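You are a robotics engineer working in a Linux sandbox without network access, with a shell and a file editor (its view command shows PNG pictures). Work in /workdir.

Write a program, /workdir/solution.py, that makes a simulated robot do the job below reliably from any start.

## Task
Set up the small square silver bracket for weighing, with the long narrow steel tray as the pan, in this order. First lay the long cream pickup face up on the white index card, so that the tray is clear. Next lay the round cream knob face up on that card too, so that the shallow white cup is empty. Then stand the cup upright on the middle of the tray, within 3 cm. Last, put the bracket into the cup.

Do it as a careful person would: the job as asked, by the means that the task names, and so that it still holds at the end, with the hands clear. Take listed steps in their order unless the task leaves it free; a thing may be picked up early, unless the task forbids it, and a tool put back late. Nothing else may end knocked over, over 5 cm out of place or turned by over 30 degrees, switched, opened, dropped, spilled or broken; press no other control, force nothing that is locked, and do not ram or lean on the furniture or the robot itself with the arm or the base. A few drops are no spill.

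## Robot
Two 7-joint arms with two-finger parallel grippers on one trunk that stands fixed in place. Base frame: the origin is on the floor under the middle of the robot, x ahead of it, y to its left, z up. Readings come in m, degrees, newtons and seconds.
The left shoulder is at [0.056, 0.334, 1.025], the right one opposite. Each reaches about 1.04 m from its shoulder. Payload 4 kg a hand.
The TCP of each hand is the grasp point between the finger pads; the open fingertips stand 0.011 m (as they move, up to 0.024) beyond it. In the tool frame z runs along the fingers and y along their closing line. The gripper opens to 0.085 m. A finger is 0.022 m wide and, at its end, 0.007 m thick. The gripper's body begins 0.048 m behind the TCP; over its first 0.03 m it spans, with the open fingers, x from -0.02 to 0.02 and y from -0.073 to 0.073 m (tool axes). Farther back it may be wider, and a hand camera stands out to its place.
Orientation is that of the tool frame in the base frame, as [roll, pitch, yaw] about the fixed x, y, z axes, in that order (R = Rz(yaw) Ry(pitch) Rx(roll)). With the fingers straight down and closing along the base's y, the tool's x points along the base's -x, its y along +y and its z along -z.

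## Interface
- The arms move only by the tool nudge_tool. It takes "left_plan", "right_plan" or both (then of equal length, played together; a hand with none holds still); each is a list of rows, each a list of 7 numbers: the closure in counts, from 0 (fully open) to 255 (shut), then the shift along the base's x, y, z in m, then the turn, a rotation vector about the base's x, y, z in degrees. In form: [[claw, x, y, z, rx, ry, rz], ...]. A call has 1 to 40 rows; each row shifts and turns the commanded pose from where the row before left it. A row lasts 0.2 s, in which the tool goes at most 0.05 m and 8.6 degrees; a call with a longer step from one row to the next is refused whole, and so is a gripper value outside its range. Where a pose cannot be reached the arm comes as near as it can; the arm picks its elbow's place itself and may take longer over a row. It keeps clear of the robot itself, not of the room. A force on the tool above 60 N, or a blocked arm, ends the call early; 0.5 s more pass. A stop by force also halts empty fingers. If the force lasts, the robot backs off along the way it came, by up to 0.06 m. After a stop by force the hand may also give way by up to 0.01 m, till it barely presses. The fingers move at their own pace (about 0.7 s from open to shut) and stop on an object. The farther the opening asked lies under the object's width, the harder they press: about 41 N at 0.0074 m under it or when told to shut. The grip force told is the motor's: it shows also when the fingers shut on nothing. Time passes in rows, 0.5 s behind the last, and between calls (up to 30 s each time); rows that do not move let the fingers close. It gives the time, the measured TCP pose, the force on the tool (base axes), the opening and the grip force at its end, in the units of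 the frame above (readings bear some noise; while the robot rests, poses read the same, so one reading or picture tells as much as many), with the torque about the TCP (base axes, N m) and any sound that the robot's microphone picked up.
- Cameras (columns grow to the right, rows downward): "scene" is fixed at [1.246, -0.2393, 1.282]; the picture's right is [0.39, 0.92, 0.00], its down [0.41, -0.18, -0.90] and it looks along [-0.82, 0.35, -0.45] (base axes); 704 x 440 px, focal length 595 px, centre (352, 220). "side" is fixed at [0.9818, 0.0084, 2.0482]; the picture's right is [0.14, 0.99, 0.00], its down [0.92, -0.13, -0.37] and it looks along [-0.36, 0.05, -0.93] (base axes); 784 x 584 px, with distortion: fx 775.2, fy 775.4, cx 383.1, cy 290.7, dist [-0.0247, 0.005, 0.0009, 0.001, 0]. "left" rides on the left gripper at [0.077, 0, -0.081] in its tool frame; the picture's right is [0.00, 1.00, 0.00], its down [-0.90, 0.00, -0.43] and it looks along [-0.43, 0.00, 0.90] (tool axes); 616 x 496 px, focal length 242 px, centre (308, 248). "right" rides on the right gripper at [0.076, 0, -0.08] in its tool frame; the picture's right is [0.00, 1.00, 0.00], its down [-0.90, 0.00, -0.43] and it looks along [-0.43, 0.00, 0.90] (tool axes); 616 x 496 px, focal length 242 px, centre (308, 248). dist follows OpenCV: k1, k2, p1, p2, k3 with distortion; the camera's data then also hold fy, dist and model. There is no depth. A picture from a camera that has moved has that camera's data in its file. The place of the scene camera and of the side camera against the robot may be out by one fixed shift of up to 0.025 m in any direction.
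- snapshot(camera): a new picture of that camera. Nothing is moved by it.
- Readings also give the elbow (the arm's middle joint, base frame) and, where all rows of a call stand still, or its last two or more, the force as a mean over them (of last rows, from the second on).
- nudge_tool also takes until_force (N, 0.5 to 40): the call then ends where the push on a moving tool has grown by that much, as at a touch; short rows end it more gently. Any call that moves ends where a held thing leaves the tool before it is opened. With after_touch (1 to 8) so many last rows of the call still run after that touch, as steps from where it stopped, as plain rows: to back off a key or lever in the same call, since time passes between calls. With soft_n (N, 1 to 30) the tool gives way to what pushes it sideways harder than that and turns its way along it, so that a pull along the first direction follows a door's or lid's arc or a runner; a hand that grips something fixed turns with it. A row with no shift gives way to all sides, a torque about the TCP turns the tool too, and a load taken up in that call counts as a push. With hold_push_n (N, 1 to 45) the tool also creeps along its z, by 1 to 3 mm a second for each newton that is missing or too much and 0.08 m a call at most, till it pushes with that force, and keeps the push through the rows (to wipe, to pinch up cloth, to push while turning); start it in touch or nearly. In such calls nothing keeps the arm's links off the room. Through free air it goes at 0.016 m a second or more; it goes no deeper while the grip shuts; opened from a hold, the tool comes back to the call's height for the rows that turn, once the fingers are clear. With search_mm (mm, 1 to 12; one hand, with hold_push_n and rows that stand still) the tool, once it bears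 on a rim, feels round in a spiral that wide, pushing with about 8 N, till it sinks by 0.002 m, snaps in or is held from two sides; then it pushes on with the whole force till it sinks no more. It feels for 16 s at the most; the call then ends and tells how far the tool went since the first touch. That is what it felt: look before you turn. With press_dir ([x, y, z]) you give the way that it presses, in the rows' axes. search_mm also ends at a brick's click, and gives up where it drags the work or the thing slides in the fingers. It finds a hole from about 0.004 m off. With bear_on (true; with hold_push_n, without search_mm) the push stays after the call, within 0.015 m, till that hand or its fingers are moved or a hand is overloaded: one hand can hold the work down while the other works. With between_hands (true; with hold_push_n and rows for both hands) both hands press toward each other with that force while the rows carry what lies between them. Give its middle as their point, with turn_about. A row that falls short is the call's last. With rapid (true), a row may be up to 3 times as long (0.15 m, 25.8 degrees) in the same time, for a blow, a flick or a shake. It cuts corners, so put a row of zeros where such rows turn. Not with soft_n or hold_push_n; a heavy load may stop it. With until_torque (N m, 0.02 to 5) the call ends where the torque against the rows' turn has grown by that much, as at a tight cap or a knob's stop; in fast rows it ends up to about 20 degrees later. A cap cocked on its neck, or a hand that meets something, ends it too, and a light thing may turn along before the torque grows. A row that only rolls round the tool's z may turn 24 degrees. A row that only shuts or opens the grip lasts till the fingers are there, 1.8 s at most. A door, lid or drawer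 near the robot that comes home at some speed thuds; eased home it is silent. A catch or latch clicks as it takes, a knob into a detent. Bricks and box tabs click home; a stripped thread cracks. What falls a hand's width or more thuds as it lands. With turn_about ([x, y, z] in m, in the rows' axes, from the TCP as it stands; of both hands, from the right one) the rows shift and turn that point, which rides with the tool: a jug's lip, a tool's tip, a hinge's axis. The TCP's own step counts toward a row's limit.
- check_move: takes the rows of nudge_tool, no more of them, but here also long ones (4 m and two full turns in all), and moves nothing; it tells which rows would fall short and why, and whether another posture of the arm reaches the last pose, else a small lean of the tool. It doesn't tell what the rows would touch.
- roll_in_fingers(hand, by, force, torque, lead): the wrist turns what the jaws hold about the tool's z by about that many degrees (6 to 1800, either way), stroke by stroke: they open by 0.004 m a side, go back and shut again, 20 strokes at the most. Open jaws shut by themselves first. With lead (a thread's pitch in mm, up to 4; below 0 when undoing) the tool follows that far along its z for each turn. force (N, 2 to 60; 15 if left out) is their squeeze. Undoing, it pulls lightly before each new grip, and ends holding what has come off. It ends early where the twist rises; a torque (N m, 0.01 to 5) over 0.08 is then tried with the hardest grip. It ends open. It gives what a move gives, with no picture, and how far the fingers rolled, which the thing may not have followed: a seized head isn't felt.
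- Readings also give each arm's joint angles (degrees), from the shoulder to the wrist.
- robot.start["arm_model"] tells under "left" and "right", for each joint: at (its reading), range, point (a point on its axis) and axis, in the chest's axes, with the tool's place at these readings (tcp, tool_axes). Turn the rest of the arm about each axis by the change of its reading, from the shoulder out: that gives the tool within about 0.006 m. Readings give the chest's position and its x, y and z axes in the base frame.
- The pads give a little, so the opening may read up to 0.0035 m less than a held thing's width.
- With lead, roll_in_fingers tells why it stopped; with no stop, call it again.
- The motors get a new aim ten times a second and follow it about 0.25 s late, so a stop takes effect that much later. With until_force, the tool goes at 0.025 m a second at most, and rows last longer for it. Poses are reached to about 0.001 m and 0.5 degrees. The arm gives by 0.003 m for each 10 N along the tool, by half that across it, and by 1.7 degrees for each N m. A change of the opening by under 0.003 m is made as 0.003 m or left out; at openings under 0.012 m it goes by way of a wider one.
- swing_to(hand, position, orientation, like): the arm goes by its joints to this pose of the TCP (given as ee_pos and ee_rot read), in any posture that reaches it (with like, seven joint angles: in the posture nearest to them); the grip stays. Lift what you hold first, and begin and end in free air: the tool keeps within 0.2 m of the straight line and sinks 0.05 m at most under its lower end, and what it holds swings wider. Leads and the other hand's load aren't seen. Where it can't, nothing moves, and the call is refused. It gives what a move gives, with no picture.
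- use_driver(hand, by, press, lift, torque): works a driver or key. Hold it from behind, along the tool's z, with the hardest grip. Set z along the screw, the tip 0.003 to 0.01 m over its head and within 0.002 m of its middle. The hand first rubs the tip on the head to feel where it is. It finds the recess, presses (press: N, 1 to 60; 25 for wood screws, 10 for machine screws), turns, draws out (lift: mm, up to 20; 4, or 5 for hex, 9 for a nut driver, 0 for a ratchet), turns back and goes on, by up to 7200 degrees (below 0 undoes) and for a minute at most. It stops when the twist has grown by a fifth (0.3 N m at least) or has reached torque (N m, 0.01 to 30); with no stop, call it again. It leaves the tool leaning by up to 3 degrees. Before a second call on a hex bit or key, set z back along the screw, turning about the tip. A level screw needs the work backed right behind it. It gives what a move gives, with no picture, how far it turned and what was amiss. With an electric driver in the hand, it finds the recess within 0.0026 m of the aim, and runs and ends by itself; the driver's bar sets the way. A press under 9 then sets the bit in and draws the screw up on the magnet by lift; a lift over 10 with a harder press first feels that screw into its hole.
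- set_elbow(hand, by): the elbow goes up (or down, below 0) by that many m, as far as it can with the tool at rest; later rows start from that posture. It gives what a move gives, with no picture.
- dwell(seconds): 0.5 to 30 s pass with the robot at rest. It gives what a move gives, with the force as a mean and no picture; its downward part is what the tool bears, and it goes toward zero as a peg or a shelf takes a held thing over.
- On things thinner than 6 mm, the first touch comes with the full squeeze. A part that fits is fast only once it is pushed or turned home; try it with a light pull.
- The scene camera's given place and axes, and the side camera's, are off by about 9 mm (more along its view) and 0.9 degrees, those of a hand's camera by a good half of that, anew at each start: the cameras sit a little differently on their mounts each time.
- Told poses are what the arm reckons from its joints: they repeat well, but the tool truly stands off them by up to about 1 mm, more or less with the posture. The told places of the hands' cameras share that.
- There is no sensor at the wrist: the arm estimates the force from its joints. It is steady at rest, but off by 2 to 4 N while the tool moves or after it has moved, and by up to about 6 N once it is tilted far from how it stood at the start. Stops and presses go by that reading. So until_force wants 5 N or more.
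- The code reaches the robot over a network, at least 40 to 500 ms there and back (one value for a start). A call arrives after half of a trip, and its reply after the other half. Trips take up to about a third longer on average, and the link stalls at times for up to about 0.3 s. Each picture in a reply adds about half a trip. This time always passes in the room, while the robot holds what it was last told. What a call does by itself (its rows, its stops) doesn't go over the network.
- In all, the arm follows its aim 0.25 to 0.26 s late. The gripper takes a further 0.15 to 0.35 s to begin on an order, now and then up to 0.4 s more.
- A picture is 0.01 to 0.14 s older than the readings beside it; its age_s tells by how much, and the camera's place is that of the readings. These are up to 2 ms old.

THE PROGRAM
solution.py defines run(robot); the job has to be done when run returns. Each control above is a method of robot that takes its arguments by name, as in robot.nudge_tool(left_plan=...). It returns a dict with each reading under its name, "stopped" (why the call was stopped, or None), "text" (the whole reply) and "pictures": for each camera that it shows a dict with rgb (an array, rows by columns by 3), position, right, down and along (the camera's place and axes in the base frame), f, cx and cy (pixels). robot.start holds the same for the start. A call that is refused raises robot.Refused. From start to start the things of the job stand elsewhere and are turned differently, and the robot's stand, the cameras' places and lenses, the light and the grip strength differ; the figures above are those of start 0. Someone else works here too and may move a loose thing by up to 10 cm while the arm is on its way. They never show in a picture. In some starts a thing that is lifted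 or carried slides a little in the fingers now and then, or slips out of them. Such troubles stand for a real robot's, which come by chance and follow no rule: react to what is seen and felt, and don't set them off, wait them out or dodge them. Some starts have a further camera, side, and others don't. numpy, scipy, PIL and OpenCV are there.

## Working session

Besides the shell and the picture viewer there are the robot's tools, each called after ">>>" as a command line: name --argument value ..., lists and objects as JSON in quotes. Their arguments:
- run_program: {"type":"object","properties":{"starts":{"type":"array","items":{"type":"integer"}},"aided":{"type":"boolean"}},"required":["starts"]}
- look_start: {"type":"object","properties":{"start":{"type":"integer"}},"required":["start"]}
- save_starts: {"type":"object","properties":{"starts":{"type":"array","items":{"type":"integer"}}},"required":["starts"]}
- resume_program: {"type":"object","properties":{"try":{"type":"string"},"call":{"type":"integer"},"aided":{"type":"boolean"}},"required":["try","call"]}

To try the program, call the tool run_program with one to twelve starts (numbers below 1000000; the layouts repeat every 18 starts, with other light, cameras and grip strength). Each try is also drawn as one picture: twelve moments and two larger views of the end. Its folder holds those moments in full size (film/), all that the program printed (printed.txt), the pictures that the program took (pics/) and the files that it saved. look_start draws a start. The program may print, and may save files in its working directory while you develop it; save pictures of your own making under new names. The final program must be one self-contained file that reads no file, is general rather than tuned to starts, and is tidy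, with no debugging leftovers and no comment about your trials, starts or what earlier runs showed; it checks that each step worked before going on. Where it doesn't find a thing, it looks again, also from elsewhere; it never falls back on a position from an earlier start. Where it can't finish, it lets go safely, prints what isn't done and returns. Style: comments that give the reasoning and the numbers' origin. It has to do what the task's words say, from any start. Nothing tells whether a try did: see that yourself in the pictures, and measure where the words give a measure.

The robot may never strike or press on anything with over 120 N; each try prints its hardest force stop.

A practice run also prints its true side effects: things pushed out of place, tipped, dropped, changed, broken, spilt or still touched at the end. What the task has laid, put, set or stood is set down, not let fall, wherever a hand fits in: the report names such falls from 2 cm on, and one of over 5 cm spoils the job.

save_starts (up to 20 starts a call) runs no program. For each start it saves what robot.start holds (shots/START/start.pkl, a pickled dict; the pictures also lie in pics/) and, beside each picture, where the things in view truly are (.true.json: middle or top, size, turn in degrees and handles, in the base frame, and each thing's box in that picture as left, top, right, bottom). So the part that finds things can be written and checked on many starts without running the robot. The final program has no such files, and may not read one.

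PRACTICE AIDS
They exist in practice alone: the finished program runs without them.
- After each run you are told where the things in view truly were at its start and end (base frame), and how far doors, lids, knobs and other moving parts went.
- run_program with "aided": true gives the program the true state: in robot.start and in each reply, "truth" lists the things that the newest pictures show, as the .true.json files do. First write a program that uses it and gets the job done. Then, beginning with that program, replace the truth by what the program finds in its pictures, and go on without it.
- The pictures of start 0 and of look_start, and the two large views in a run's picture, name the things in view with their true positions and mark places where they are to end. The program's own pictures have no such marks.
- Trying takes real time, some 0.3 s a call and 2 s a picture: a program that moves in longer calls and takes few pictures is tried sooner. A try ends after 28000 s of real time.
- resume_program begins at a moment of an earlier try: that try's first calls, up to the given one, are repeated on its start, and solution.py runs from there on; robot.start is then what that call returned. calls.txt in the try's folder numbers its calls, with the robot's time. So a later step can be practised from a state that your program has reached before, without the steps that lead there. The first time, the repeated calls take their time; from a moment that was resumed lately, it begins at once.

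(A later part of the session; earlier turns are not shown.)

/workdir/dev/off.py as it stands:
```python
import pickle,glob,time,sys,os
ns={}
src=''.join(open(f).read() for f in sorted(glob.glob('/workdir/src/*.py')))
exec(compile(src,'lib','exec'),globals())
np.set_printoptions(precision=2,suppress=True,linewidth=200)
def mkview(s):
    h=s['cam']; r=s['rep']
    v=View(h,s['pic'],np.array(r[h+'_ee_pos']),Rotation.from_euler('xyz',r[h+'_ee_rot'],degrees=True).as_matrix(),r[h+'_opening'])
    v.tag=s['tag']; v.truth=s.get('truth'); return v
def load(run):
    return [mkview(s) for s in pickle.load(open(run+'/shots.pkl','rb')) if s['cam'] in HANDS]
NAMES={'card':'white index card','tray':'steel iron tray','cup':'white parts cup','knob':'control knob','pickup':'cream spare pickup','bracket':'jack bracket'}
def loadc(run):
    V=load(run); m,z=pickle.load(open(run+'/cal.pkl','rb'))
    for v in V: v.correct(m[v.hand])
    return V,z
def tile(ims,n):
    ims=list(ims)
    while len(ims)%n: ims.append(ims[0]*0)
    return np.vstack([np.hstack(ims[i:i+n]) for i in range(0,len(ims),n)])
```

```bash
cd /workdir && cat src/g_job.py
```

```text
# ------------------------------------------------------------------ the job

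STEPS = {"pickup": "lay the pickup face up on the card",
         "knob": "lay the knob face up on the card",
         "cup": "stand the cup on the middle of the tray",
         "bracket": "put the bracket into the cup"}
GOES_TO = {"pickup": "card", "knob": "card", "cup": "tray", "bracket": "cup"}
MOST_MOVES = 24         # four are needed if all goes well
MOST_SEARCHES = 3       # in a row, for a thing that is not found

# Nearer than this to the cup's middle, the bracket leaves the fingers no room.
BESIDE_CUP = CUP_RADIUS + 0.035

# Poses of the left hand (x, y, z, heading, lean); the right one mirrors them.
# They stay about as high as the hands start. Wide turns and leans let the
# calibration tell a camera's shift from its tilt and from the bench's height.
ROUND_OF_VIEWS = ((0.62, 0.22, 1.08, 0, 25), (0.66, 0.16, 1.02, -70, 25),
                  (0.66, 0.22, 1.00, -10, 5), (0.66, 0.20, 1.02, 70, 15),
                  (0.60, 0.18, 1.02, -10, 45), (0.50, 0.24, 1.06, 0, 25))
MORE_VIEWS = ((0.60, 0.34, 1.00, 20, 30), (0.68, 0.30, 0.98, -40, 20), (0.66, 0.15, 0.98, 20, 30))
PARKED = (0.48, 0.42, 1.08, 0, 10)
CLOSE_LEANS = (25, 10, 40)      # at 25 degrees a hand's camera looks straight down


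def mirrored_poses(x, y, z, heading, lean, middle=0.0):
    return {hand: Pose(np.array([x, middle + side * y, z]), side * heading, lean)
            for hand, side in SIDE.items()}


def nearest(spots, distance):
    """The 40 spots with the least distance, of which 20 cm count as a slight drawback."""
    spots = [replace(spot, cost=distance(spot.xy) / 0.2) for spot in spots]
    return sorted(spots, key=lambda spot: spot.cost)[:40]


class Job:
    def __init__(self, robot):
        self.arms = Arms(robot)
        self.mishaps = (Trouble, robot.Refused)
        self.reach = {hand: Reach(robot.start, hand) for hand in HANDS}
        self.scene = Scene()
        self.planner = Planner(self.scene, self.reach)
        self.held = None        # (hand, grip) while the fingers may have something
        self.just_slid = False

    # ---- looking

    def views_from(self, poses):
        views = []
        for pose in poses:
            self.arms.go(mirrored_poses(*pose))
            views += [self.arms.view(hand) for hand in HANDS]
        return views

    def prepare(self):
        """Bring the arms into their working posture, calibrate, and find the things."""
        arms, scene, views = self.arms, self.scene, []
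        self.take_posture()
        for poses in (ROUND_OF_VIEWS, MORE_VIEWS):
            views += self.views_from(poses)
            arms.mount, scene.bench, agreeing = calibrate(views)
            if agreeing >= 100:     # a sound calibration has several hundred
                break
        else:
            raise Trouble("the bench could not be made out in the pictures")
        scene.survey(views)
        # Pictures give the bench's height to 2 mm, which shifts all places by as
        # much. A touch gives it to 0.5 mm, and as the fingers will meet it.
        touches = [z for z in map(self.touch_bench, HANDS) if z and abs(z - scene.bench) < 0.005]
        if touches:
            arms.mount, scene.bench, _ = calibrate(views, float(np.mean(touches)))
            scene.survey(views)

    def touch_bench(self, hand):
        """The height at which the fingertips meet a bare spot, or None."""
        grip = pinch("bracket", lean=15, width=0.02, toe=0.0, contact=0.002)
        cost, spot, heading = self.planner.stance(hand, grip, self.handy_spots(grip.kind, [hand]))
        if cost == math.inf:
            return None
        pose = grip.pose(spot.xy, spot.base, heading)
        with contextlib.suppress(*self.mishaps):
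            self.travel(hand, pose.back(HOVER))
            self.arms.claw[hand] = claw_counts(grip.width)
            self.arms.go({hand: pose.up(0.01)}, 0.01)
            if self.arms.feel(hand, pose.up(-0.01)):
                return self.arms.pose(hand).tcp[2] - grip.tcp[2]
        return None

    def overview(self):
        """Find all things anew from above. For what is missing, look closely where
        it was last and into the vessels, and then from all around."""
        scene = self.scene
        self.raise_hands()
        x, y = np.clip(np.mean([thing.xy for thing in scene.things.values()] or [BENCH_MIDDLE], 0),
                       (0.56, -0.1), (0.76, 0.1))
        scene.survey(self.views_from([(x - 0.09, 0.19, 1.06, 0, 25, y),
                                      (x - 0.14, 0.16, 1.00, -10, 40, y)]))
        for kind in KINDS:
            places = [scene.things.get(kind)] + [vessel for vessel, _ in scene.rests(kind)]
            for place, lean in itertools.product(filter(None, places), CLOSE_LEANS):
                if kind in scene.missing:
                    scene.search([kind], self.close_view(place.xy, lean))
        # Seen aslant, a knob on its side may pass for an upright one, a pickup for a faint one.
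        if "pickup" in scene.missing or scene.things["pickup"].rating < ENOUGH["pickup"] + CLEAR:
            self.inspect("pickup")
        self.inspect("knob")
        if scene.missing:
            self.raise_hands()
            scene.search(scene.missing, self.views_from(ROUND_OF_VIEWS + MORE_VIEWS))

    def close_view(self, xy, lean):
        """A view of a place from 20 cm off, or no view if that is out of reach.
        Glare differs with the lean."""
        hand = min(HANDS, key=lambda hand: np.linalg.norm(xy - self.reach[hand].shoulder[:2]))
        pose = Pose(at_height(xy, self.scene.bench + 0.04), float(self.reach[hand].bearing(xy)),
                    lean).back(HOVER)
        if self.reach[hand].spare(pose.tcp, pose.axes[:, 2]) >= 0:
            with contextlib.suppress(*self.mishaps):
                self.travel(hand, pose)
                return [self.arms.view(hand)]
        return []

    def inspect(self, kind):
        """Look down on a thing to tell which way up it lies, and once more if it
        turns out to lie elsewhere."""
        if kind not in self.scene.things:
            return
        xy = self.scene.things[kind].xy
        for _ in range(3):
            thing = self.scene.likeliest(
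                kind, [view for lean in CLOSE_LEANS for view in self.close_view(xy, lean)], xy)
            off, xy = np.linalg.norm(thing.xy - xy), thing.xy
            if off < 0.02:
                break
        if thing.rating >= ENOUGH[thing.form]:
            self.scene.note(thing)

    def sees(self, kind, hand):
        """Find a thing anew with a hand that is near it; False if it does not show."""
        thing = self.scene.find(kind, [self.arms.view(hand)])
        if thing:
            self.scene.note(thing)
        return bool(thing)

    # ---- what is asked

    def done(self, kind):
        things = self.scene.things
        if {kind, GOES_TO[kind]} & self.scene.missing:
            return False
        thing, place = things[kind], things[GOES_TO[kind]]
        if kind == "cup":
            # Half of the 3 cm along the tray; across it the cup has to span both rims.
            return bool(np.all(np.abs(place.local(thing.xy)) < (0.015, 0.008)))
        if kind == "bracket":
            return place.outside(thing.xy) < -CUP_WALL - 0.005
        return thing.form == kind and place.outside(thing.rim()).max() < 0

    def next_step(self):
        return next((kind for kind in STEPS if not self.done(kind)), None)

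    def spots(self, kind):
        """The places where a thing may end, for the planner to choose from."""
        place = self.scene.things[GOES_TO[kind]]
        base = self.scene.base_at(kind, place.xy)
        if kind == "bracket":
            return [Spot(place.xy, base)]
        if kind == "cup":
            # With the hand square to the tray, its camera sees both of the tray's ends.
            return [Spot(place.xy, base, place.yaw + 90 + turn, (turn / 30) ** 2)
                    for turn in range(-60, 61, 15)]
        if kind == "pickup":
            # Along the card in one half of it, which leaves the other half to the
            # knob. The far half is better, as the hands lean in from the near one.
            spots = [Spot(place.world((u, v)), place.base, place.yaw + turn,
                          0.3 * (place.world((u, v))[0] < place.xy[0]) + abs(turn) / 20)
                     for u in (-0.008, 0.008) for v in (-0.014, 0.014) for turn in (-10, 0, 10)]
            # Where the reach calls for it, aslant toward one end.
            spots += [Spot(place.world((u, 0)), place.base, place.yaw + turn, 0.5 + abs(turn) / 25)
                      for u in (-0.018, 0.018) for turn in (-40, -25, 25, 40)]
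        else:
            spots = [Spot(place.world((u, v)), place.base, None, 10 * math.hypot(u, v))
                     for u in np.linspace(-0.036, 0.036, 7) for v in np.linspace(-0.018, 0.018, 5)]

        def room(spot):
            edge = spot.xy + flat(spun(OUTLINES[kind], spot.yaw or 0.0)[:, :1])
            return min((other.outside(edge).min() for other in self.scene.others(kind)), default=1)

        return [spot for spot in spots if room(spot) > 0.005]

    def spots_aside(self, kind, away_from):
        """The nearest bare places that keep well clear of another thing, even if
        that has been moved."""
        clear = MOVED + np.max(SHAPES[kind][0])
        spots = [spot for spot in self.scene.bare_spots(kind)
                 if np.linalg.norm(spot.xy - away_from.xy) > clear]
        return nearest(spots, lambda xy: np.linalg.norm(xy - self.scene.things[kind].xy))

    def handy_spots(self, kind, hands):
        """The bare places about 0.6 m from a shoulder, where any lean is in reach."""
        shoulders = np.array([self.reach[hand].shoulder[:2] for hand in hands])
        return nearest(self.scene.bare_spots(kind),
                       lambda xy: abs(np.linalg.norm(xy - shoulders, axis=1) - 0.6).min())

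    # ---- moving

    def raise_hands(self, height=0.1):
        """Lift low hands to a height over the bench at which their tips clear all things."""
        for hand in HANDS:
            pose = self.arms.pose(hand)
            missing = self.scene.bench + height - pose.tcp[2]
            if missing > 0.005:
                # Drawing back a little keeps a stretched arm within its reach.
                self.arms.shift(hand, pose.back(0.02).up(missing), 0.02)
            self.arms.claw[hand] = 0

    def take_posture(self):
        """Bring the arms into their working posture, from which wide turns at a steep
        lean can lead them astray. A swing may dip by 5 cm, so they go up first."""
        self.raise_hands(0.16)
        for hand in HANDS * 2:      # twice, as one arm may be in the other's way at first
            with contextlib.suppress(*self.mishaps):
                self.arms.swing(hand, mirrored_poses(*ROUND_OF_VIEWS[0])[hand])

    def travel(self, hand, pose):
        """Take one empty hand to a pose above the things and park the other."""
        self.raise_hands()
        other, = set(HANDS) - {hand}
        parked = mirrored_poses(*PARKED)[other]
        if np.linalg.norm(self.arms.pose(other).tcp - parked.tcp) > 0.02:
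            self.arms.go({other: parked})
        self.arms.go({hand: pose})

    def pick(self, plan):
        """Take hold of the plan's thing, looking at it twice on the way down."""
        arms, scene, hand, grip, kind = self.arms, self.scene, plan.hand, plan.grip, plan.grip.kind

        def aim():
            thing, heading = scene.things[kind], plan.pick_heading
            if grip.form not in ROUND:
                # The bracket is so nearly square that its long side may be mistaken.
                heading += wrap(thing.yaw - grip.yaw - heading, 90)
            return grip.pose(thing.xy, thing.base, heading)

        def look():
            expected = scene.things[kind].xy
            if grip.form in FALLEN:
                return      # it can't be made out from here
            # Glare may hide a thing from here as well. If it has still been found at
            # its place after one such attempt, the grip has to tell.
            if not self.sees(kind, hand) and not retry:
                raise Trouble(f"the {kind} is not seen where it was")
            if np.linalg.norm(scene.things[kind].xy - expected) > 0.012:
                self.planner.failed.remove(plan)    # no fault of the plan's
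                raise Trouble(f"the {kind} has been moved")

        retry = bool(self.planner.failures(kind))
        self.planner.failed.append(plan)            # till the grip holds
        self.travel(hand, aim().back(HOVER))
        look()
        # Stop 12 mm over the thing and its neighbours, for a last look.
        thing = scene.things[kind]
        over = max(scene.ground(thing.xy, kind, 0.04), thing.top) + 0.012 - thing.base - grip.toe
        arms.claw[hand] = claw_counts(grip.opening)
        arms.go({hand: aim().back(over / math.cos(math.radians(grip.lean)))}, 0.012)
        arms.fingers(hand, grip.opening)
        look()

        goal = aim()
        # The bracket is too thin for a computed height, so feel for what it lies on.
        if arms.feel(hand, goal.back(-0.012) if kind == "bracket" else goal):
            # The tips swing forward as they close, and would drag what they press on.
            lifted = arms.pose(hand).up(tip_reach(grip.width) - tip_reach(grip.opening) + 0.0008)
            if lifted.tcp[2] - goal.tcp[2] > max(grip.depth, 0.002):
                raise Trouble(f"the fingers met something on their way down to the {kind}")
            arms.shift(hand, lifted)
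        elif kind == "bracket":
            raise Trouble("the fingers felt no bench around the bracket")
        self.held = hand, grip
        arms.fingers(hand, grip.width - 0.008)      # 8 mm under gives the full squeeze
        self.check_grip()
        self.planner.failed.remove(plan)

    def check_grip(self):
        hand, grip = self.held
        # The pads give, so the opening may read up to 3.5 mm less than the width.
        if not -0.004 < self.arms.opening(hand) - grip.width < 0.005:
            raise Trouble(f"the {grip.kind} is not squarely between the fingers")

    def carry(self, spot, heading):
        """Take the held thing to above a spot."""
        hand, grip = self.held
        start = self.arms.pose(hand)
        path = self.planner.route(hand, grip, start, grip.pose(spot.xy, spot.base, heading))
        self.arms.go_along({hand: start.line_to(path[0], start.rows_to(path[0], 0.008)) + path})
        self.check_grip()
        self.scene.things[grip.kind] = Thing(grip.form, spot.xy, heading + grip.yaw,
                                             path[-1].tcp[2] - grip.tcp[2])

    def carry_to(self, spots):
        """Carry the held thing to the best of the spots; None if none is in reach."""
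        cost, spot, heading = self.planner.stance(*self.held, spots)
        if cost == math.inf:
            return None
        self.carry(spot, heading)
        return spot

    def set_down(self, spot):
        """Lower the held thing till it rests, let go, and see that it lies there."""
        (hand, grip), things = self.held, self.scene.things
        pose = self.arms.pose(hand)
        # Aim up to 2 mm too low, so that it surely rests; the arm gives that much at
        # 6 N. The fingertips stay 1 mm clear, or they would drag as they open.
        lower = min(0.002, grip.toe - 0.001)
        self.arms.feel(hand, pose.up(spot.base + grip.tcp[2] - lower - pose.tcp[2]))
        self.let_go()
        things[grip.kind] = replace(things[grip.kind], base=spot.base)
        if grip.form in FALLEN or not self.sees(grip.kind, hand):
            raise Trouble(f"the {grip.kind} is not seen upright where it was set down")

    def let_go(self):
        hand, grip = self.held
        self.arms.fingers(hand, max(grip.opening, self.arms.opening(hand) + GAP))
        self.held = None
        self.arms.shift(hand, self.arms.pose(hand).back(HOVER))
        self.arms.fingers(hand, WIDEST)

    def put_down_here(self):
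        """After trouble: lower whatever the fingers may hold till it rests, and let go."""
        if self.held:
            hand, grip = self.held
            pose, things = self.arms.pose(hand), self.scene.things
            things[grip.kind] = replace(
                things[grip.kind], xy=(pose.tcp - turned(grip.tcp, pose.heading)[0])[:2])
            if self.arms.opening(hand) > grip.width - 0.004:
                self.arms.feel(hand, pose.up(self.scene.bench + grip.tcp[2] - pose.tcp[2]))
            self.let_go()

    def deliver(self, spot):
        """Set the held thing down on its place, following that if it has been moved."""
        (hand, grip), scene = self.held, self.scene
        kind, place = grip.kind, GOES_TO[grip.kind]
        for _ in range(3):
            old = scene.things[place]
            new = scene.find(place, [self.arms.view(hand).behind([scene.things[kind]])])
            if new is None:
                break
            scene.things[place] = new
            if not all(map(self.done, itertools.takewhile(kind.__ne__, STEPS))):
                break       # an earlier step has come undone with it
            if np.abs(new.outside(old.rim())).max() < 0.004:
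                self.set_down(spot)
                return
            spot = self.carry_to(self.spots(kind))
            if spot is None:
                break
        spot = self.carry_to(self.spots_aside(kind, old))
        if spot:
            self.set_down(spot)
        raise Trouble(f"the {place} is not seen where it was")

    def need(self, *kinds):
        for kind in kinds:
            if kind in self.scene.missing:
                raise Trouble(f"the {kind} has not been found")

    def take(self, plan, kind):
        if plan is None:
            raise Trouble(f"no hand can take the {kind} where it has to go")
        self.pick(plan)
        self.held = plan.hand, plan.grip.landed
        self.carry(plan.spot, plan.place_heading)

    def set_aside(self, kind, spots):
        self.need(kind)
        plan = self.planner.direct(self.scene.things[kind], spots)
        self.take(plan, kind)
        self.set_down(plan.spot)

    def room_for_knob(self):
        """Where the knob has come too near the cup's wall for any grip, which is so
        from 22 mm off the middle: the place to slide it to. Else None."""
        self.need("knob", "cup")
        knob, cup = self.scene.things["knob"], self.scene.things["cup"]
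        cramped = 0.022 < np.linalg.norm(knob.xy - cup.xy) < CUP_RADIUS
        return Spot(cup.xy, knob.base) if cramped else None

    def room_for_bracket(self):
        """Where the bracket has fallen so near the tray's wall that the fingers can't
        get at its bent edges: the place to slide it to. Else None."""
        self.need("bracket")
        bracket, tray = self.scene.things["bracket"], self.scene.things["tray"]
        along, across = tray.local(bracket.xy)
        if bracket.base == tray.top and not self.planner.failures("bracket"):
            return None     # on top of the wall it is free to be gripped
        if tray.outside(bracket.xy) < 0:
            # On the middle line, halfway between the cup and the tray's end.
            xy = tray.world((math.copysign(0.115, along), 0))
            cramped = abs(across) > 0.008 or abs(wrap(bracket.yaw - tray.yaw, 180)) > 45
        else:
            # Outside it may lean steeply on the wall, so a grip comes first if one fits.
            xy = tray.world((along, math.copysign(TRAY_HALF[1] + 0.045, across)))
            plan = self.planner.direct(bracket, [Spot(xy, bracket.base)])
            cramped = (tray.outside(bracket.xy) < 0.025 and plan and plan.cost > CRAMPED
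                       and self.scene.ground(xy, "bracket", 0.025) == self.scene.bench)
        return Spot(xy, bracket.base, tray.yaw) if cramped else None

    def slide(self, kind, spot):
        """Draw a thing to a spot under the shut fingertips, as one does a coin."""
        self.just_slid = True
        # Their edge bears best on the thin bracket, while the knob needs them flat on top.
        vessel, leans = ("tray", (15, 25, 35)) if kind == "bracket" else ("cup", (0, 5, 10))
        arms, thing, vessel = self.arms, self.scene.things[kind], self.scene.things[vessel]
        # Press 6 mm off its middle, on the spot's side of the wall, on which it may be leaning.
        offsets = [(0, 0)] + [turn2(vessel.yaw + turn) @ (0.006, 0) for turn in range(0, 360, 30)]
        xy = (min if vessel.outside(spot.xy) < 0 else max)(thing.xy + offsets, key=vessel.outside)
        height = thing.top - thing.base
        presses = [pinch(kind, lean, 0.0, height, height, yaw=yaw, gap=0.0)
                   for lean in leans for yaw in (0, 45, 90, 135)]
        plan = self.planner.direct(replace(thing, form=kind, xy=xy), [spot], presses)
        if plan is None:
            raise Trouble(f"no hand can slide the {kind} clear of the {vessel.kind}'s wall")
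        hand, start = plan.hand, plan.grip.pose(xy, thing.base, plan.pick_heading)
        self.travel(hand, start.back(HOVER))
        arms.fingers(hand, 0.0)
        arms.go({hand: start.up(vessel.top - vessel.base)}, 0.012)
        if arms.feel(hand, start.up(-0.008)):
            heading = plan.pick_heading if spot.yaw is None else plan.place_heading
            end = plan.grip.pose(spot.xy, spot.base, heading)
            arms.follow(arms.lines({hand: end.up(arms.pose(hand).tcp[2] - end.tcp[2])}, 0.004),
                        hold_push_n=TOUCH, press_dir=[0, 0, -1])
        arms.shift(hand, arms.pose(hand).back(HOVER))
        self.overview()

    def attempt(self, kind):
        """One move toward a step's goal."""
        things = self.scene.things
        self.need(GOES_TO[kind])
        place, bracket = things[GOES_TO[kind]], things.get("bracket")
        # A bracket that has fallen beside the cup or under it can't be got at. So the
        # cup makes way for it, and it is cleared off before the cup comes back.
        apart = np.linalg.norm(bracket.xy - place.xy) if bracket else math.inf
        in_the_way = kind == "cup" and apart < BESIDE_CUP + 0.01 and not self.done("bracket")
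        # A thing that leans on a wall may not slide, so sliding and gripping take turns.
        may_slide, self.just_slid = not self.just_slid, False
        if kind == "bracket" and apart < BESIDE_CUP:
            self.set_aside("cup", self.spots_aside("cup", bracket))
        elif (kind == "bracket" or in_the_way) and may_slide and self.room_for_bracket():
            self.slide("bracket", self.room_for_bracket())
        elif kind == "knob" and may_slide and self.room_for_knob():
            self.slide("knob", self.room_for_knob())
        elif in_the_way:
            self.set_aside("bracket", self.spots_aside("bracket", place))
        elif kind in things and things[kind].form in FALLEN:
            self.set_aside(kind, self.handy_spots(kind, HANDS))
        else:
            self.need(kind)
            plan, final = self.planner.best(things[kind], self.spots(kind))
            self.take(plan, kind)
            (self.deliver if final else self.set_down)(plan.spot)

    def work(self):
        """Always do the first step that does not hold, till a fresh look shows all done."""
        look_first, searches = bool(self.scene.missing), 0
        for _ in range(MOST_MOVES):
            try:
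                if look_first or self.next_step() is None:
                    self.overview()
                    searches = searches + 1 if self.scene.missing else 0
                    if self.next_step() is None or searches > MOST_SEARCHES:
                        return
                look_first = False
                self.attempt(self.next_step())
            except self.mishaps as mishap:
                print(f"Looking again: {mishap}")
                self.put_down_here()
                self.take_posture()
                look_first = True

    def finish(self):
        """Let go of anything still held, take the hands clear, and tell how it stands."""
        with contextlib.suppress(*self.mishaps):
            self.put_down_here()
            self.raise_hands()
            self.arms.go(mirrored_poses(*PARKED))
        left = [words for kind, words in STEPS.items() if not self.done(kind)]
        print("Not done: " + "; ".join(left) if left else "All four steps are done.")


def run(robot):
    job = Job(robot)
    try:
        job.prepare()
        job.work()
    except job.mishaps as mishap:
        print(f"Giving up: {mishap}")
    job.finish()
```

```bash
cd /workdir && cat src/a_head.py src/f_arms.py && cat dev/t_plan2.py dev/t_kw.py
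```

```text
"""Set up the bracket for weighing.

The pickup and then the knob go onto the index card, the emptied cup onto the
middle of the tray, and the bracket into the cup.

Everything is found with the two hand cameras, which are first calibrated
against the bench. Each thing is looked at again right before it is gripped,
and each step is checked in a picture; a step that does not hold is redone.

Lengths are in m and angles in degrees, in the robot's base frame.
"""
import contextlib
import copy
import itertools
import math
from dataclasses import dataclass, replace

import cv2
import numpy as np
from scipy.optimize import least_squares, minimize
from scipy.spatial.transform import Rotation

HANDS = ("left", "right")
SIDE = {"left": 1, "right": -1}         # sign of y on each hand's side
UP = np.array([0.0, 0.0, 1.0])


class Trouble(Exception):
    """An attempt went wrong; the job goes on from a fresh look."""


def turn2(angle):
    c, s = math.cos(math.radians(angle)), math.sin(math.radians(angle))
    return np.array([[c, -s], [s, c]])


def wrap(angle, period=360.0):
    return (angle + period / 2) % period - period / 2


def at_height(xy, z):
    xy = np.asarray(xy, float)
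    return np.concatenate([xy, np.broadcast_to(np.asarray(z, float)[..., None],
                                               xy.shape[:-1] + (1,))], axis=-1)


# ------------------------------------------------------------------ the gripper

FINGER_HALF_WIDTH = 0.011
WIDEST = 0.0852


def tip_reach(opening):
    """How far the fingertips stand beyond the TCP: 11 mm when open and 24 mm at
    the most. They swing on an arc of 57 mm, measured by touching a bench."""
    return math.sqrt(0.057 ** 2 - (opening / 2 - 0.006) ** 2) - 0.0331


def claw_counts(opening):
    """The closure for an opening; each count takes 0.337 mm off it."""
    return int(np.clip(round((WIDEST - opening) / 0.000337), 0, 255))


def tool_axes(heading, lean):
    """Tool axes (as columns) with a level closing line. The camera's side of
    the hand faces `heading`, and the fingers lean that way from straight down,
    which raises the camera and brings the wrist back toward the shoulder."""
    turn = Rotation.from_euler("yz", [-lean, heading], degrees=True)
    return turn.as_matrix() * [1.0, -1.0, -1.0]


# ------------------------------------------------------------------ the arms

TOUCH = 6.0     # N; the force estimate wanders by up to 4 N while the tool moves


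class Arms:
    """Moves the hands by poses and takes their pictures."""

    def __init__(self, robot):
        self.robot, self.readings = robot, robot.start
        self.claw = dict.fromkeys(HANDS, 0)
        self.mount = dict.fromkeys(HANDS, np.zeros(6))

    def axes(self, hand):
        return Rotation.from_euler("xyz", self.readings[f"{hand}_ee_rot"], degrees=True).as_matrix()

    def pose(self, hand):
        axes = self.axes(hand)
        return Pose(np.array(self.readings[f"{hand}_ee_pos"]),
                    math.degrees(math.atan2(axes[0, 1], -axes[1, 1])),
                    math.degrees(math.atan2(axes[2, 0], -axes[2, 2])))

    def opening(self, hand):
        return self.readings[f"{hand}_opening"]

    def view(self, hand):
        picture = self.robot.snapshot(camera=hand)["pictures"][hand]
        view = View(hand, picture, self.pose(hand).tcp, self.axes(hand), self.opening(hand))
        view.correct(self.mount[hand])
        return view

    def swing(self, hand, pose):
        """Go to a pose by the joints, into the posture with the elbow up and the
        wrist's joints mid-range, from which every heading that is used is in reach."""
        self.readings = self.robot.swing_to(
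            hand=hand, position=pose.tcp.tolist(), like=[0, 20, 0, 90, 0, 50, 0],
            orientation=Rotation.from_matrix(pose.axes).as_euler("xyz", degrees=True).tolist())

    def _rows(self, hand, path):
        tcp, axes, rows = self.pose(hand).tcp, self.axes(hand), []
        for pose in path:
            turn = Rotation.from_matrix(pose.axes @ axes.T).as_rotvec(degrees=True)
            rows.append([self.claw[hand], *(pose.tcp - tcp).tolist(), *turn.tolist()])
            tcp, axes = pose.tcp, pose.axes
        return rows

    def follow(self, paths, **guard):
        """Take hands along their paths, a pose a row. Returns why they stopped
        early, or None."""
        rows = {f"{hand}_plan": self._rows(hand, path) for hand, path in paths.items()}
        for first in range(0, max(map(len, rows.values())), 40):    # 40 rows a call
            self.readings = self.robot.nudge_tool(
                **{name: plan[first:first + 40] for name, plan in rows.items()}, **guard)
            if self.readings["stopped"]:
                return self.readings["stopped"]
        return None

    def lines(self, goals, step):
        """Straight paths of equal length to the hands' goals."""
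        rows = max(self.pose(hand).rows_to(goal, step) for hand, goal in goals.items())
        return {hand: self.pose(hand).line_to(goal, rows) for hand, goal in goals.items()}

    def go_along(self, paths):
        """A move through free air, which has to arrive."""
        stopped = self.follow(paths)
        if stopped:
            raise Trouble(stopped)
        for hand, path in paths.items():
            if np.linalg.norm(self.pose(hand).tcp - path[-1].tcp) > 0.008:
                raise Trouble(f"the {hand} hand fell short of its pose")

    def go(self, goals, step=0.035):
        self.go_along(self.lines(goals, step))

    def shift(self, hand, goal, step=0.012):
        """A short move, as far as it gets."""
        self.follow(self.lines({hand: goal}, step))

    def feel(self, hand, goal):
        """Creep to a pose; True if a touch ends it sooner. At 1.5 mm a row the
        stop's delay adds about 6 N, and the hand then eases off till it just rests."""
        return bool(self.follow(self.lines({hand: goal}, 0.0015), until_force=TOUCH))

    def fingers(self, hand, opening):
        self.claw[hand] = claw_counts(opening)
        self.readings = self.robot.nudge_tool(
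            **{f"{hand}_plan": [[self.claw[hand], 0, 0, 0, 0, 0, 0]] * 3})


exec(open('/workdir/dev/off.py').read())
import json
class RB: Refused=KeyError
def job_for(start,mods={}):
    rb=RB(); rb.start=pickle.load(open(f'/workdir/shots/{start}/start.pkl','rb'))
    T={}
    for f in glob.glob(f'/workdir/shots/{start}/pics/*.true.json'):
        d=json.load(open(f)); d=d if isinstance(d,list) else d.get('things',d)
        for t in d:
            if 'centre' in t: T[t['name']]=t
    c=T[NAMES['card']]['centre']
    T.setdefault(NAMES['tray'],dict(centre=[c[0],c[1]+0.27],yaw=-90))
    for k in('cup','knob'): T.setdefault(NAMES[k],dict(centre=[c[0]+0.02,c[1]+0.52],yaw=-90))
    j=Job(rb); j.scene.bench=0.8; j.scene.missing=set()
    for k,n in NAMES.items():
        t=T[n]; j.scene.things[k]=Thing(k,np.array(t['centre'][:2])+mods.get(k,0),t['yaw'],0.804 if k in('knob','pickup') else 0.8)
    P=j.scene.grid.points; tr=T[NAMES['tray']]['centre']; cd=T[NAMES['card']]['centre']
    bat=np.linalg.norm(P-[cd[0]+0.1,cd[1]+0.018],axis=2)-0.028
    j.scene.bare=np.maximum(np.minimum(np.minimum(P[...,0]-tr[0]+0.075,tr[0]+0.23-P[...,0]),bat),0)
    j.scene.off_clutter=j.scene.bare.copy()
    return j
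def sim(j):
    out=[]
    for k in STEPS:
        for _ in range(3):
            t=time.time(); p,final=j.planner.best(j.scene.things[k],j.spots(k)); t=time.time()-t
            if p is None: out.append(f'{k}:NONE'); break
            g=p.grip
            out.append(f"{k[:2]}{'' if final else '>'} {p.hand[0]} l{g.lean} t{g.toe*1000:.0f} y{g.yaw:.0f} c{p.cost:.1f}"+(f' {t:.0f}s' if t>2 else ''))
            j.scene.things[k]=Thing(k,p.spot.xy,p.place_heading+g.yaw,p.spot.base)
            if final: break
    return ' | '.join(out)
if __name__=='__main__':
    for s in range(18): print(s,sim(job_for(s)))
    r=job_for(0).reach['left']; print(r.length,r.hand_length)
    d=np.array([0.1,0])
    for s in (8,17):
        for m in ({'tray':d,'pickup':d},{'card':d},{'cup':d,'knob':d},{'bracket':d}): print(s,list(m),sim(job_for(s,m)))
exec(open('/workdir/dev/t_plan2.py').read().split("if __name__")[0])
j=job_for(7); T=j.scene.things; T['pickup']=Thing('pickup',T['card'].world((0,-.014)),T['card'].yaw,.8)
for r in (0.02,0.025,0.0305):
  for a in range(0,360,45):
    T['knob']=Thing('knob',T['cup'].xy+turn2(a)@[r,0],0,.804); j.planner.failed=[]; out=[]
    for _ in range(3 if r>.03 else 1):
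        t=time.time(); p=j.planner.direct(T['knob'],j.spots('knob')); t=time.time()-t; g=p.grip
        room=j.scene.clearance(at_height(T['knob'].xy,.804)+turned(g.fingers(),p.pick_heading)[0],'knob')[0].min()
        ah=-(g.tcp+tool_axes(0,g.lean)@[-FINGER_HALF_WIDTH,0,tip_reach(g.width)])[0]
        out.append(f"{p.hand[0]} l{g.lean} t{g.toe*1000:.0f} g{g.gap*1000:.0f} rear{ah*1000:.0f} h{p.pick_heading:.0f} room{room*1000:.1f} c{p.cost:.0f}"); j.planner.failed.append(p)
    print(r,a,' | '.join(out),f'{t:.1f}s')
```

```bash
cd /workdir && cat src/d_scene.py
```

```text
# ------------------------------------------------------------------ the scene

# A fit counts from here on. The things themselves score 0.55 to 0.9 in clear
# views; each limit lies above what other edges on the bench give that outline.
ENOUGH = {"card": 0.62, "tray": 0.42, "cup": 0.4, "pickup": 0.42, "knob": 0.55, "bracket": 0.55,
          "upturned knob": 0.5, "tipped knob": 0.38, "tipped pickup": 0.45}
CLEAR = 0.15                # so much more leaves no doubt
CLUTTER_HEIGHT = 0.02       # allowed for small things that are not part of the job
MOVED = 0.11                # someone else may move a thing by up to 10 cm


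class Scene:
    """Where the things were last seen, and where the bench is bare."""

    def __init__(self):
        self.bench = 0.0                # its height, once that has been measured
        self.things = {}
        self.missing = set(KINDS)       # those that the last search did not find
        self.grid = Grid(BENCH_MIDDLE, BENCH_HALF_SIZE, 0.003)
        self.bare = self.off_clutter = np.zeros(self.grid.shape)

    def rests(self, kind):
        """What a thing may rest on other than the bench, uppermost first, each
        with the height of the thing's underside there."""
        # The cup is wider than the tray, so it stands on the tray's rim.
        floors = {"card": {}, "tray": {}, "cup": {"tray": TRAY_HEIGHT}}.get(
            kind, {"cup": CUP_FLOOR, "tray": TRAY_FLOOR})
        return [(self.things[name], self.things[name].base + floor)
                for name, floor in floors.items() if name in self.things]

    def base_at(self, kind, xy):
        for vessel, base in self.rests(kind):
            if vessel.outside(xy) < 0:
                # The tray's wall is wide enough for the bracket to come to rest on top.
                perched = (kind, vessel.kind) == ("bracket", "tray") and vessel.off_solid(xy) < 0
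                return vessel.top if perched else base
        return self.bench

    def fits(self, form, views, middle, half_size):
        """The best few fits in an area, on the bench and in the vessels."""
        kind, areas = kind_of(form), [(self.bench, middle, half_size)]
        for vessel, base in self.rests(kind):
            low = np.maximum(vessel.rim().min(0), np.subtract(middle, half_size))
            high = np.minimum(vessel.rim().max(0), np.add(middle, half_size))
            if np.all(low < high):
                areas.append((base, (low + high) / 2, (high - low) / 2))
        return [fitted(form, views, self.base_at(kind, xy), xy, yaw)
                for area in areas for xy, yaw in candidates(form, views, *area)]

    def uncovered(self, kind, views):
        """The views less what lies on a thing or beside it and might pass for a part of it."""
        covers = {"card": ("cup", "pickup"), "tray": ("cup", "pickup"), "knob": ("pickup",)}
        things = [self.things[name] for name in covers.get(kind, ()) if name in self.things]
        return [view.behind(things) for view in views]

    def find(self, kind, views, anywhere=False):
        """The thing as the views show it, right side up, or None. It is sought where
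        it was last seen, then as far as it may have been moved, or else anywhere."""
        known, views, rated = self.things.get(kind), self.uncovered(kind, views), []
        if known and known.form == kind:
            near = self.fits(kind, views, known.xy, 0.006)
            near.append(fitted(kind, views, self.base_at(kind, known.xy), known.xy, known.yaw))
            # With a long thing's ends out of sight, any place along its sides fits,
            # so each millimetre from the last place costs 0.01.
            stayed = max(near, key=lambda fit: fit.score
                         - 10 * np.linalg.norm(fit.xy - known.xy) * fit.seen)
            # Where a thing is expected, a third of its outline will do, and a
            # quarter of that may be washed out by glare.
            rating = stayed.score / max(stayed.seen, 0.35)
            if rating > ENOUGH[kind] + CLEAR:
                return stayed
            rated.append((rating / 0.75, stayed))
        area = (BENCH_MIDDLE, BENCH_HALF_SIZE) if anywhere else (known.xy, MOVED)
        rated += [(fit.rating, fit) for fit in self.fits(kind, views, *area)]
        rating, best = max(rated, key=lambda pair: pair[0])
        return best if rating >= ENOUGH[kind] else None

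    def likeliest(self, kind, views, middle):
        """A thing's best fit around a place, whichever way up it lies."""
        views = self.uncovered(kind, views)
        return max((fit for form in SHAPES if kind_of(form) == kind
                    for fit in self.fits(form, views, middle, MOVED)),
                   key=lambda fit: fit.rating / ENOUGH[fit.form])

    def search(self, kinds, views):
        """Find these things anew, vessels before what may lie in them."""
        for kind in [kind for kind in KINDS if kind in kinds]:
            thing = self.find(kind, views, anywhere=True)
            if thing:
                self.note(thing)
            else:
                self.missing.add(kind)

    def note(self, thing):
        self.things[thing.kind] = thing
        self.missing.discard(thing.kind)

    def survey(self, views):
        self.search(KINDS, views)
        self._map_clutter(views)

    def _map_clutter(self, views):
        """Bare bench is what has no strong edge and the bench's own colour."""
        plain, count = np.zeros(self.grid.shape), np.zeros(self.grid.shape)
        row = self.things["tray"].xy[0] if "tray" in self.things else BENCH_MIDDLE[0]
        for view in views:
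            image, valid = view.from_above(self.grid, self.bench, blur(view.rgb, 1.0))
            image = np.log(image.astype(np.float32) + 20)
            light = image.mean(2)
            # Most of what is seen beyond the tray is bench, and none of it floor.
            sample = valid & (self.grid.points[..., 0] > row)
            if not sample.any():
                continue
            tint = image - light[..., None]
            plain += (valid & (np.hypot(*np.gradient(light)) < 0.08)
                      & (np.abs(light - np.median(light[sample])) < 0.55)
                      & (np.linalg.norm(tint - np.median(tint[sample], 0), axis=2) < 0.09))
            count += valid
        plain = plain > count / 2

        def distance_within(mask):
            return cv2.distanceTransform(mask.astype(np.uint8), cv2.DIST_L2, 5) * self.grid.cell

        # Specks and stains are thinner than three cells.
        plain = cv2.morphologyEx(plain.astype(np.uint8), cv2.MORPH_CLOSE, np.ones((3, 3))) > 0
        self.bare = distance_within(np.pad(plain[1:-1, 1:-1], 1))
        for thing in self.things.values():
            # A thing is smeared over the plane by about its height.
            plain |= thing.outside(self.grid.points) < 0.008 + thing.top - self.bench
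        self.off_clutter = distance_within(plain | (count == 0))

    def lookup(self, layer, xy):
        cells = np.rint((xy - self.grid.origin) / self.grid.cell).astype(int)
        cells = np.clip(cells, 0, np.array(self.grid.shape) - 1)
        return layer[cells[..., 0], cells[..., 1]]

    def others(self, kind):
        """The job's things that may be in this one's way."""
        return [thing for thing in self.things.values() if thing.kind not in (kind, "card")]

    def clearance(self, points, kind):
        """The room that points have to the job's other things and to clutter. Heights
        are known three times as well as places, so room above counts threefold."""
        xy, z = points[..., :2], points[..., 2]
        room = np.full(z.shape, 0.05)
        for thing in self.others(kind):
            room = np.minimum(room, np.maximum(thing.off_solid(xy), 3 * (z - thing.top)))
        above = z - self.bench - CLUTTER_HEIGHT
        return room, np.maximum(self.lookup(self.off_clutter, xy), 3 * above)

    def ground(self, xy, kind, margin):
        """The height of whatever else lies within `margin` of each point."""
        top = self.bench + CLUTTER_HEIGHT * (self.lookup(self.off_clutter, xy) < margin)
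        for thing in self.others(kind):
            top = np.maximum(top, np.where(thing.outside(xy) < margin, thing.top, self.bench))
        return top

    def bare_spots(self, kind):
        """Places 3 cm apart with bare bench around the thing, and room for the
        fingers where they stand out beyond it."""
        points = self.grid.points[::10, ::10].reshape(-1, 2)
        room = np.min([self.lookup(self.bare, points)]
                      + [thing.outside(points) for thing in self.things.values()
                         if thing.kind != kind], axis=0)
        needed = np.max(SHAPES[kind][0]) + (0.013 if kind == "pickup" else 0.028)
        return [Spot(xy, self.bench) for xy in points[room > needed]]
```

```bash
cd /workdir && cat dev/wrap.py | head -80; for d in runs/050_*; do echo $d; grep -i "plan" $d/log.txt | grep -i knob | cut -c1-220; done; python3 dev/t_plan2.py 2>&1 | tail -30
```

```text
# ======== dev logging (not in the final program)
import pickle as _pk, traceback as _tb, builtins as _bi
np.set_printoptions(precision=4,suppress=True,linewidth=200)
_N={'card':'white index card','tray':'steel iron tray','cup':'white parts cup','knob':'control knob','pickup':'cream spare pickup','bracket':'jack bracket'}
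_S=dict(shots=[],truth={},last=None,job=None,calls=0,tag='cal',finds=[],miss=0)
_F=open('log.txt','w')
def _log(*a): _bi.print(f"[{_S['last']['time_s']:5.1f} c{_S['calls']}]",*a,file=_F,flush=True)
def print(*a):
    _log('PRINT',*a)
class _R:
    def __init__(s,r): s._r=r; s.start=r.start; s.Refused=r.Refused; _S['last']=r.start; s._note(r.start)
    def _note(s,rep):
        if 'left_ee_pos' in rep: _S['last']=rep
        for t in rep.get('truth') or []:
            if 'centre' in t and (t['name'] in _N.values() or 'battery' in t['name']):
                o=_S['truth'].get(t['name']); j=_S['job']
                if o and np.linalg.norm(np.subtract(o['centre'],t['centre']))>0.003 and not (j and j.held and _N[j.held[1].kind]==t['name']):
                    _log('   TRUE MOVE',t['name'],o['centre'],o['yaw'],'->',t['centre'],t['yaw'],'tilt',t['tilt'])
                _S['truth'][t['name']]=t
    def __getattr__(s,n):
        def f(**k):
            rep=getattr(s._r,n)(**k); _S['calls']+=1; s._note(rep)
            if n=='snapshot':
                c=k['camera']; j=_S['job']
                _S['shots'].append(dict(cam=c,tag=_S['tag'],pic=rep['pictures'][c],rep={a:b for a,b in _S['last'].items() if a not in('pictures','truth','arm_model')},truth=dict(_S['truth'])))
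                if j and j.held and _N[j.held[1].kind] in _S['truth']:
                    h,g=j.held; T=_S['truth'][_N[g.kind]]; p=j.arms.pose(h)
                    d=turned(np.array([*T['centre'][:2],T['foot_top_z'][0]])-p.tcp,-p.heading)[0]+g.tcp
                    _log('   INHAND',g.kind,np.round(d*1000,1),'tilt',T['tilt'],'yaw',round(wrap(T['yaw']-p.heading-g.yaw,180)) if g.kind not in ROUND else '')
            elif rep.get('stopped') and 'as much as was asked' not in rep['stopped']: _log('   STOP:',rep['stopped'][:90],[(_S['last'][h+'_ee_pos'],_S['last'][h+'_wrist_force']) for h in HANDS if h+'_plan' in k])
            if n!='snapshot':
                for l in rep['text'].split('\n'):
                    if not l.startswith(('left','right','time_s','chest','stopped','truth')): _log('   TEXT',l[:200])
            return rep
        return f
def _ts(t):
    if t is None: return 'None'
    s=f'{t.form} {t.xy} {t.yaw:.0f} b{t.base:.4f} sc{t.score/max(t.seen,.35):.2f} seen{t.seen:.2f}'
    T=_S['truth'].get(_N[t.kind])
    if T: s+=f" | err {np.round((t.xy-T['centre'][:2])*1000,1)} dz{(t.base-T['foot_top_z'][0])*1000:.1f} yaw{0 if t.kind in ROUND else wrap(t.yaw-T['yaw'],180):.0f} tilt{T['tilt']}"
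    return s
def _hook(cls,name,after=None,before=None):
    if not hasattr(cls,name): return
    f=getattr(cls,name)
    def g(self,*a,**k):
        if before: before(self,*a)
        r=f(self,*a,**k)
        if after: after(self,r,*a)
        return r
    setattr(cls,name,g)
def _tag(t): _S['tag']=t
def _fb(s,kind,views,*a):
    _S['finds'].append(dict(kind=kind,last=len(_S['shots'])-1,n=len(views),bench=s.bench,things={k:(t.xy,t.yaw,t.base) for k,t in s.things.items()},held=_S['job'].held and _S['job'].held[1].kind))
_hook(Job,'__init__',lambda s,r,*a:_S.update(job=s))
_hook(Scene,'find',lambda s,r,k,v,*a:_log(f"   find#{len(_S['shots'])-1}/{len(v)}",k if r is None else '',_ts(r)),before=_fb)
_hook(Planner,'best',lambda s,r,*a:_log('PLAN',r[1],r[0] and (r[0].hand,r[0].grip.kind,'lean',r[0].grip.lean,'toe',round(r[0].grip.toe,4),'yaw',r[0].grip.yaw,'gap',r[0].grip.gap,'h',round(r[0].pick_heading),round(r[0].place_heading),r[0].spot.xy,round(float(r[0].cost),2))))
_hook(Job,'pick',before=lambda s,p:(_tag('pick '+p.grip.kind),p.grip.form in FALLEN and _log('PRINT right',p.hand,p.grip.form,'lean',p.grip.lean,'flip',p.grip.flip,'h',round(p.pick_heading),round(p.place_heading),p.spot.xy,round(float(p.cost),1))))
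_hook(Job,'set_aside',before=lambda s,k,*a:_log('PRINT(aside)',k))
_hook(Planner,'route',lambda s,r,*a:_log('   route',len(r),'x',round(r[0].tcp[0],3),round(max(p.tcp[0] for p in r),3),round(r[-1].tcp[0],3),'h',*[round((p.tcp[2]-a[1].tcp[2]-.8)*1000) for p in r[::3]]))
_cal=calibrate
def calibrate(*a):
    r=_cal(*a); _log('CAL',round(r[1],4),r[2]); return r
MOST_SEARCHES=1
_hook(Job,'carry',before=lambda s,*a:_tag('carry '+s.held[1].kind))
_hook(Job,'set_down',before=lambda s,*a:_tag('laid '+s.held[1].kind))
_hook(Job,'overview',before=lambda s,*a:_tag('overview'))
_hook(Job,'touch_bench',lambda s,r,h:_log('TOUCH',h,r and round(r,4),'visual',round(s.scene.bench,4),s.arms.pose(h).tcp))
_hook(Job,'check_grip',before=lambda s:_log('   grip',s.arms.opening(s.held[0]),s.arms.readings[s.held[0]+'_finger_force'],s.arms.pose(s.held[0]).tcp))
_hook(Arms,'feel',lambda s,r,*a:_log('   feel',r,'above goal',round((s.pose(a[0]).tcp[2]-a[1].tcp[2])*1000,1),s.readings[a[0]+'_wrist_force']))
_hook(Job,'prepare',lambda s,r:_pk.dump((s.arms.mount,s.scene.bench),open('cal.pkl','wb')))
_run=run
def run(robot):
    try: _run(_R(robot))
    except Exception: _log(_tb.format_exc()); raise
    finally:
        _pk.dump(_S['shots'],open('shots.pkl','wb')); _pk.dump(_S['finds'],open('finds.pkl','wb'))
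_ga=Arms.go_along
def _ga2(self,paths):
runs/050_start6000
runs/050_start6001
runs/050_start6002
runs/050_start6003
runs/050_start6004
runs/050_start6005
runs/050_start6006
runs/050_start6007
runs/050_start6008
runs/050_start6009
runs/050_start6010
runs/050_start6011
0 pi r l10 t5 y90 c4.0 | kn l l15 t3 y0 c1.5 | cu l l0 t11 y0 c0.0 | br l l15 t1 y90 c4.0
1 pi r l20 t4 y0 c2.4 | kn l l20 t3 y0 c3.3 | cu l l0 t11 y0 c0.0 | br l l15 t1 y90 c1.1
2 pi r l0 t4 y0 c0.9 | kn r l25 t3 y0 c3.9 | cu l l5 t11 y0 c0.1 | br r l15 t1 y90 c2.0
3 pi r l15 t4 y0 c1.5 | kn l l10 t3 y0 c1.1 | cu l l0 t11 y0 c0.0 | br r l15 t1 y90 c1.1
4 pi r l5 t4 y0 c1.3 | kn l l10 t3 y0 c1.1 | cu l l0 t11 y0 c0.0 | br r l15 t1 y90 c1.1
5 pi r l25 t5 y90 c5.3 | kn l l15 t3 y0 c1.5 | cu l l0 t11 y0 c0.0 | br r l20 t1 y90 c2.0
6 pi r l20 t4 y0 c3.1 | kn l l20 t3 y0 c3.3 | cu l l0 t11 y0 c0.0 | br r l15 t1 y90 c1.7
7 pi r l15 t4 y0 c1.6 | kn l l15 t3 y0 c1.6 | cu l l0 t11 y0 c0.0 | br r l20 t1 y90 c2.4
8 pi r l20 t5 y90 c4.0 | kn l l25 t3 y0 c3.5 | cu l l10 t11 y0 c0.3 | br l l30 t1 y0 c6.8
9 pi r l5 t4 y0 c2.1 | kn l l25 t9 y0 c4.1 3s | cu l l5 t11 y0 c0.1 | br r l15 t1 y90 c1.1
10 pi r l15 t4 y0 c1.3 | kn l l15 t3 y0 c1.7 | cu l l0 t11 y0 c0.0 | br l l15 t1 y90 c1.6
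11 pi r l0 t4 y0 c0.8 | kn l l20 t3 y0 c3.3 | cu l l0 t11 y0 c0.0 | br r l25 t1 y90 c4.4
12 pi r l15 t4 y0 c1.8 | kn r l15 t3 y0 c1.3 | cu l l0 t11 y0 c0.1 | br r l15 t1 y90 c1.2
13 pi r l10 t5 y90 c4.0 | kn l l5 t3 y0 c0.7 | cu l l0 t11 y0 c0.0 | br l l15 t1 y90 c1.3
14 pi r l15 t4 y0 c1.8 | kn l l20 t3 y0 c3.3 | cu l l5 t11 y0 c0.1 | br r l15 t1 y90 c1.5
15 pi r l20 t5 y90 c4.1 | kn l l15 t3 y0 c1.5 | cu l l0 t11 y0 c0.0 | br l l15 t1 y90 c1.1
16 pi r l0 t9 y0 c3.9 | kn l l5 t3 y0 c0.7 | cu l l0 t11 y0 c0.0 | br l l15 t1 y90 c1.2
17 pi l l20 t5 y90 c4.8 | kn l l25 t9 y0 c3.2 | cu l l0 t11 y0 c0.0 | br r l20 t1 y90 c3.9
0.7353482220240386 0.30950161550466904
8 ['tray', 'pickup'] pi r l35 t5 y90 c6.4 | kn l l25 t3 y0 c3.5 | cu l l25 t11 y0 c1.6 | br l l30 t1 y0 c31.8
8 ['card'] pi r l20 t5 y90 c6.3 | kn> l l25 t3 y0 c3.0 9s | kn r l25 t3 y0 c4.0 | cu l l10 t11 y0 c0.3 | br l l30 t1 y0 c6.8
8 ['cup', 'knob'] pi r l20 t5 y90 c4.0 | kn l l25 t3 y0 c3.5 | cu l l20 t11 y0 c1.4 | br l l30 t1 y0 c6.8
8 ['bracket'] pi r l20 t5 y90 c4.0 | kn l l25 t3 y0 c3.5 | cu l l10 t11 y0 c0.3 | bracket:NONE
17 ['tray', 'pickup'] pi l l20 t5 y90 c4.8 | kn l l25 t9 y0 c3.2 | cu l l15 t11 y0 c0.6 | br r l35 t1 y90 c6.1
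17 ['card'] pi l l35 t5 y90 c8.2 | kn> l l15 t3 y0 c1.1 7s | kn r l20 t9 y0 c3.3 | cu l l0 t11 y0 c0.0 | br r l20 t1 y90 c3.9
17 ['cup', 'knob'] pi l l20 t5 y90 c4.8 | kn l l25 t9 y0 c3.2 | cu l l15 t11 y0 c0.6 | br r l20 t1 y90 c3.9
17 ['bracket'] pi l l20 t5 y90 c4.8 | kn l l25 t9 y0 c3.2 | cu l l0 t11 y0 c0.0 | br r l20 t1 y90 c2.6grep: runs/050_start6000/log.txt: No such file or directory
grep: runs/050_start6001/log.txt: No such file or directory
grep: runs/050_start6002/log.txt: No such file or directory
grep: runs/050_start6003/log.txt: No such file or directory
grep: runs/050_start6004/log.txt: No such file or directory
grep: runs/050_start6005/log.txt: No such file or directory
grep: runs/050_start6006/log.txt: No such file or directory
grep: runs/050_start6007/log.txt: No such file or directory
grep: runs/050_start6008/log.txt: No such file or directory
grep: runs/050_start6009/log.txt: No such file or directory
grep: runs/050_start6010/log.txt: No such file or directory
grep: runs/050_start6011/log.txt: No such file or directory
```

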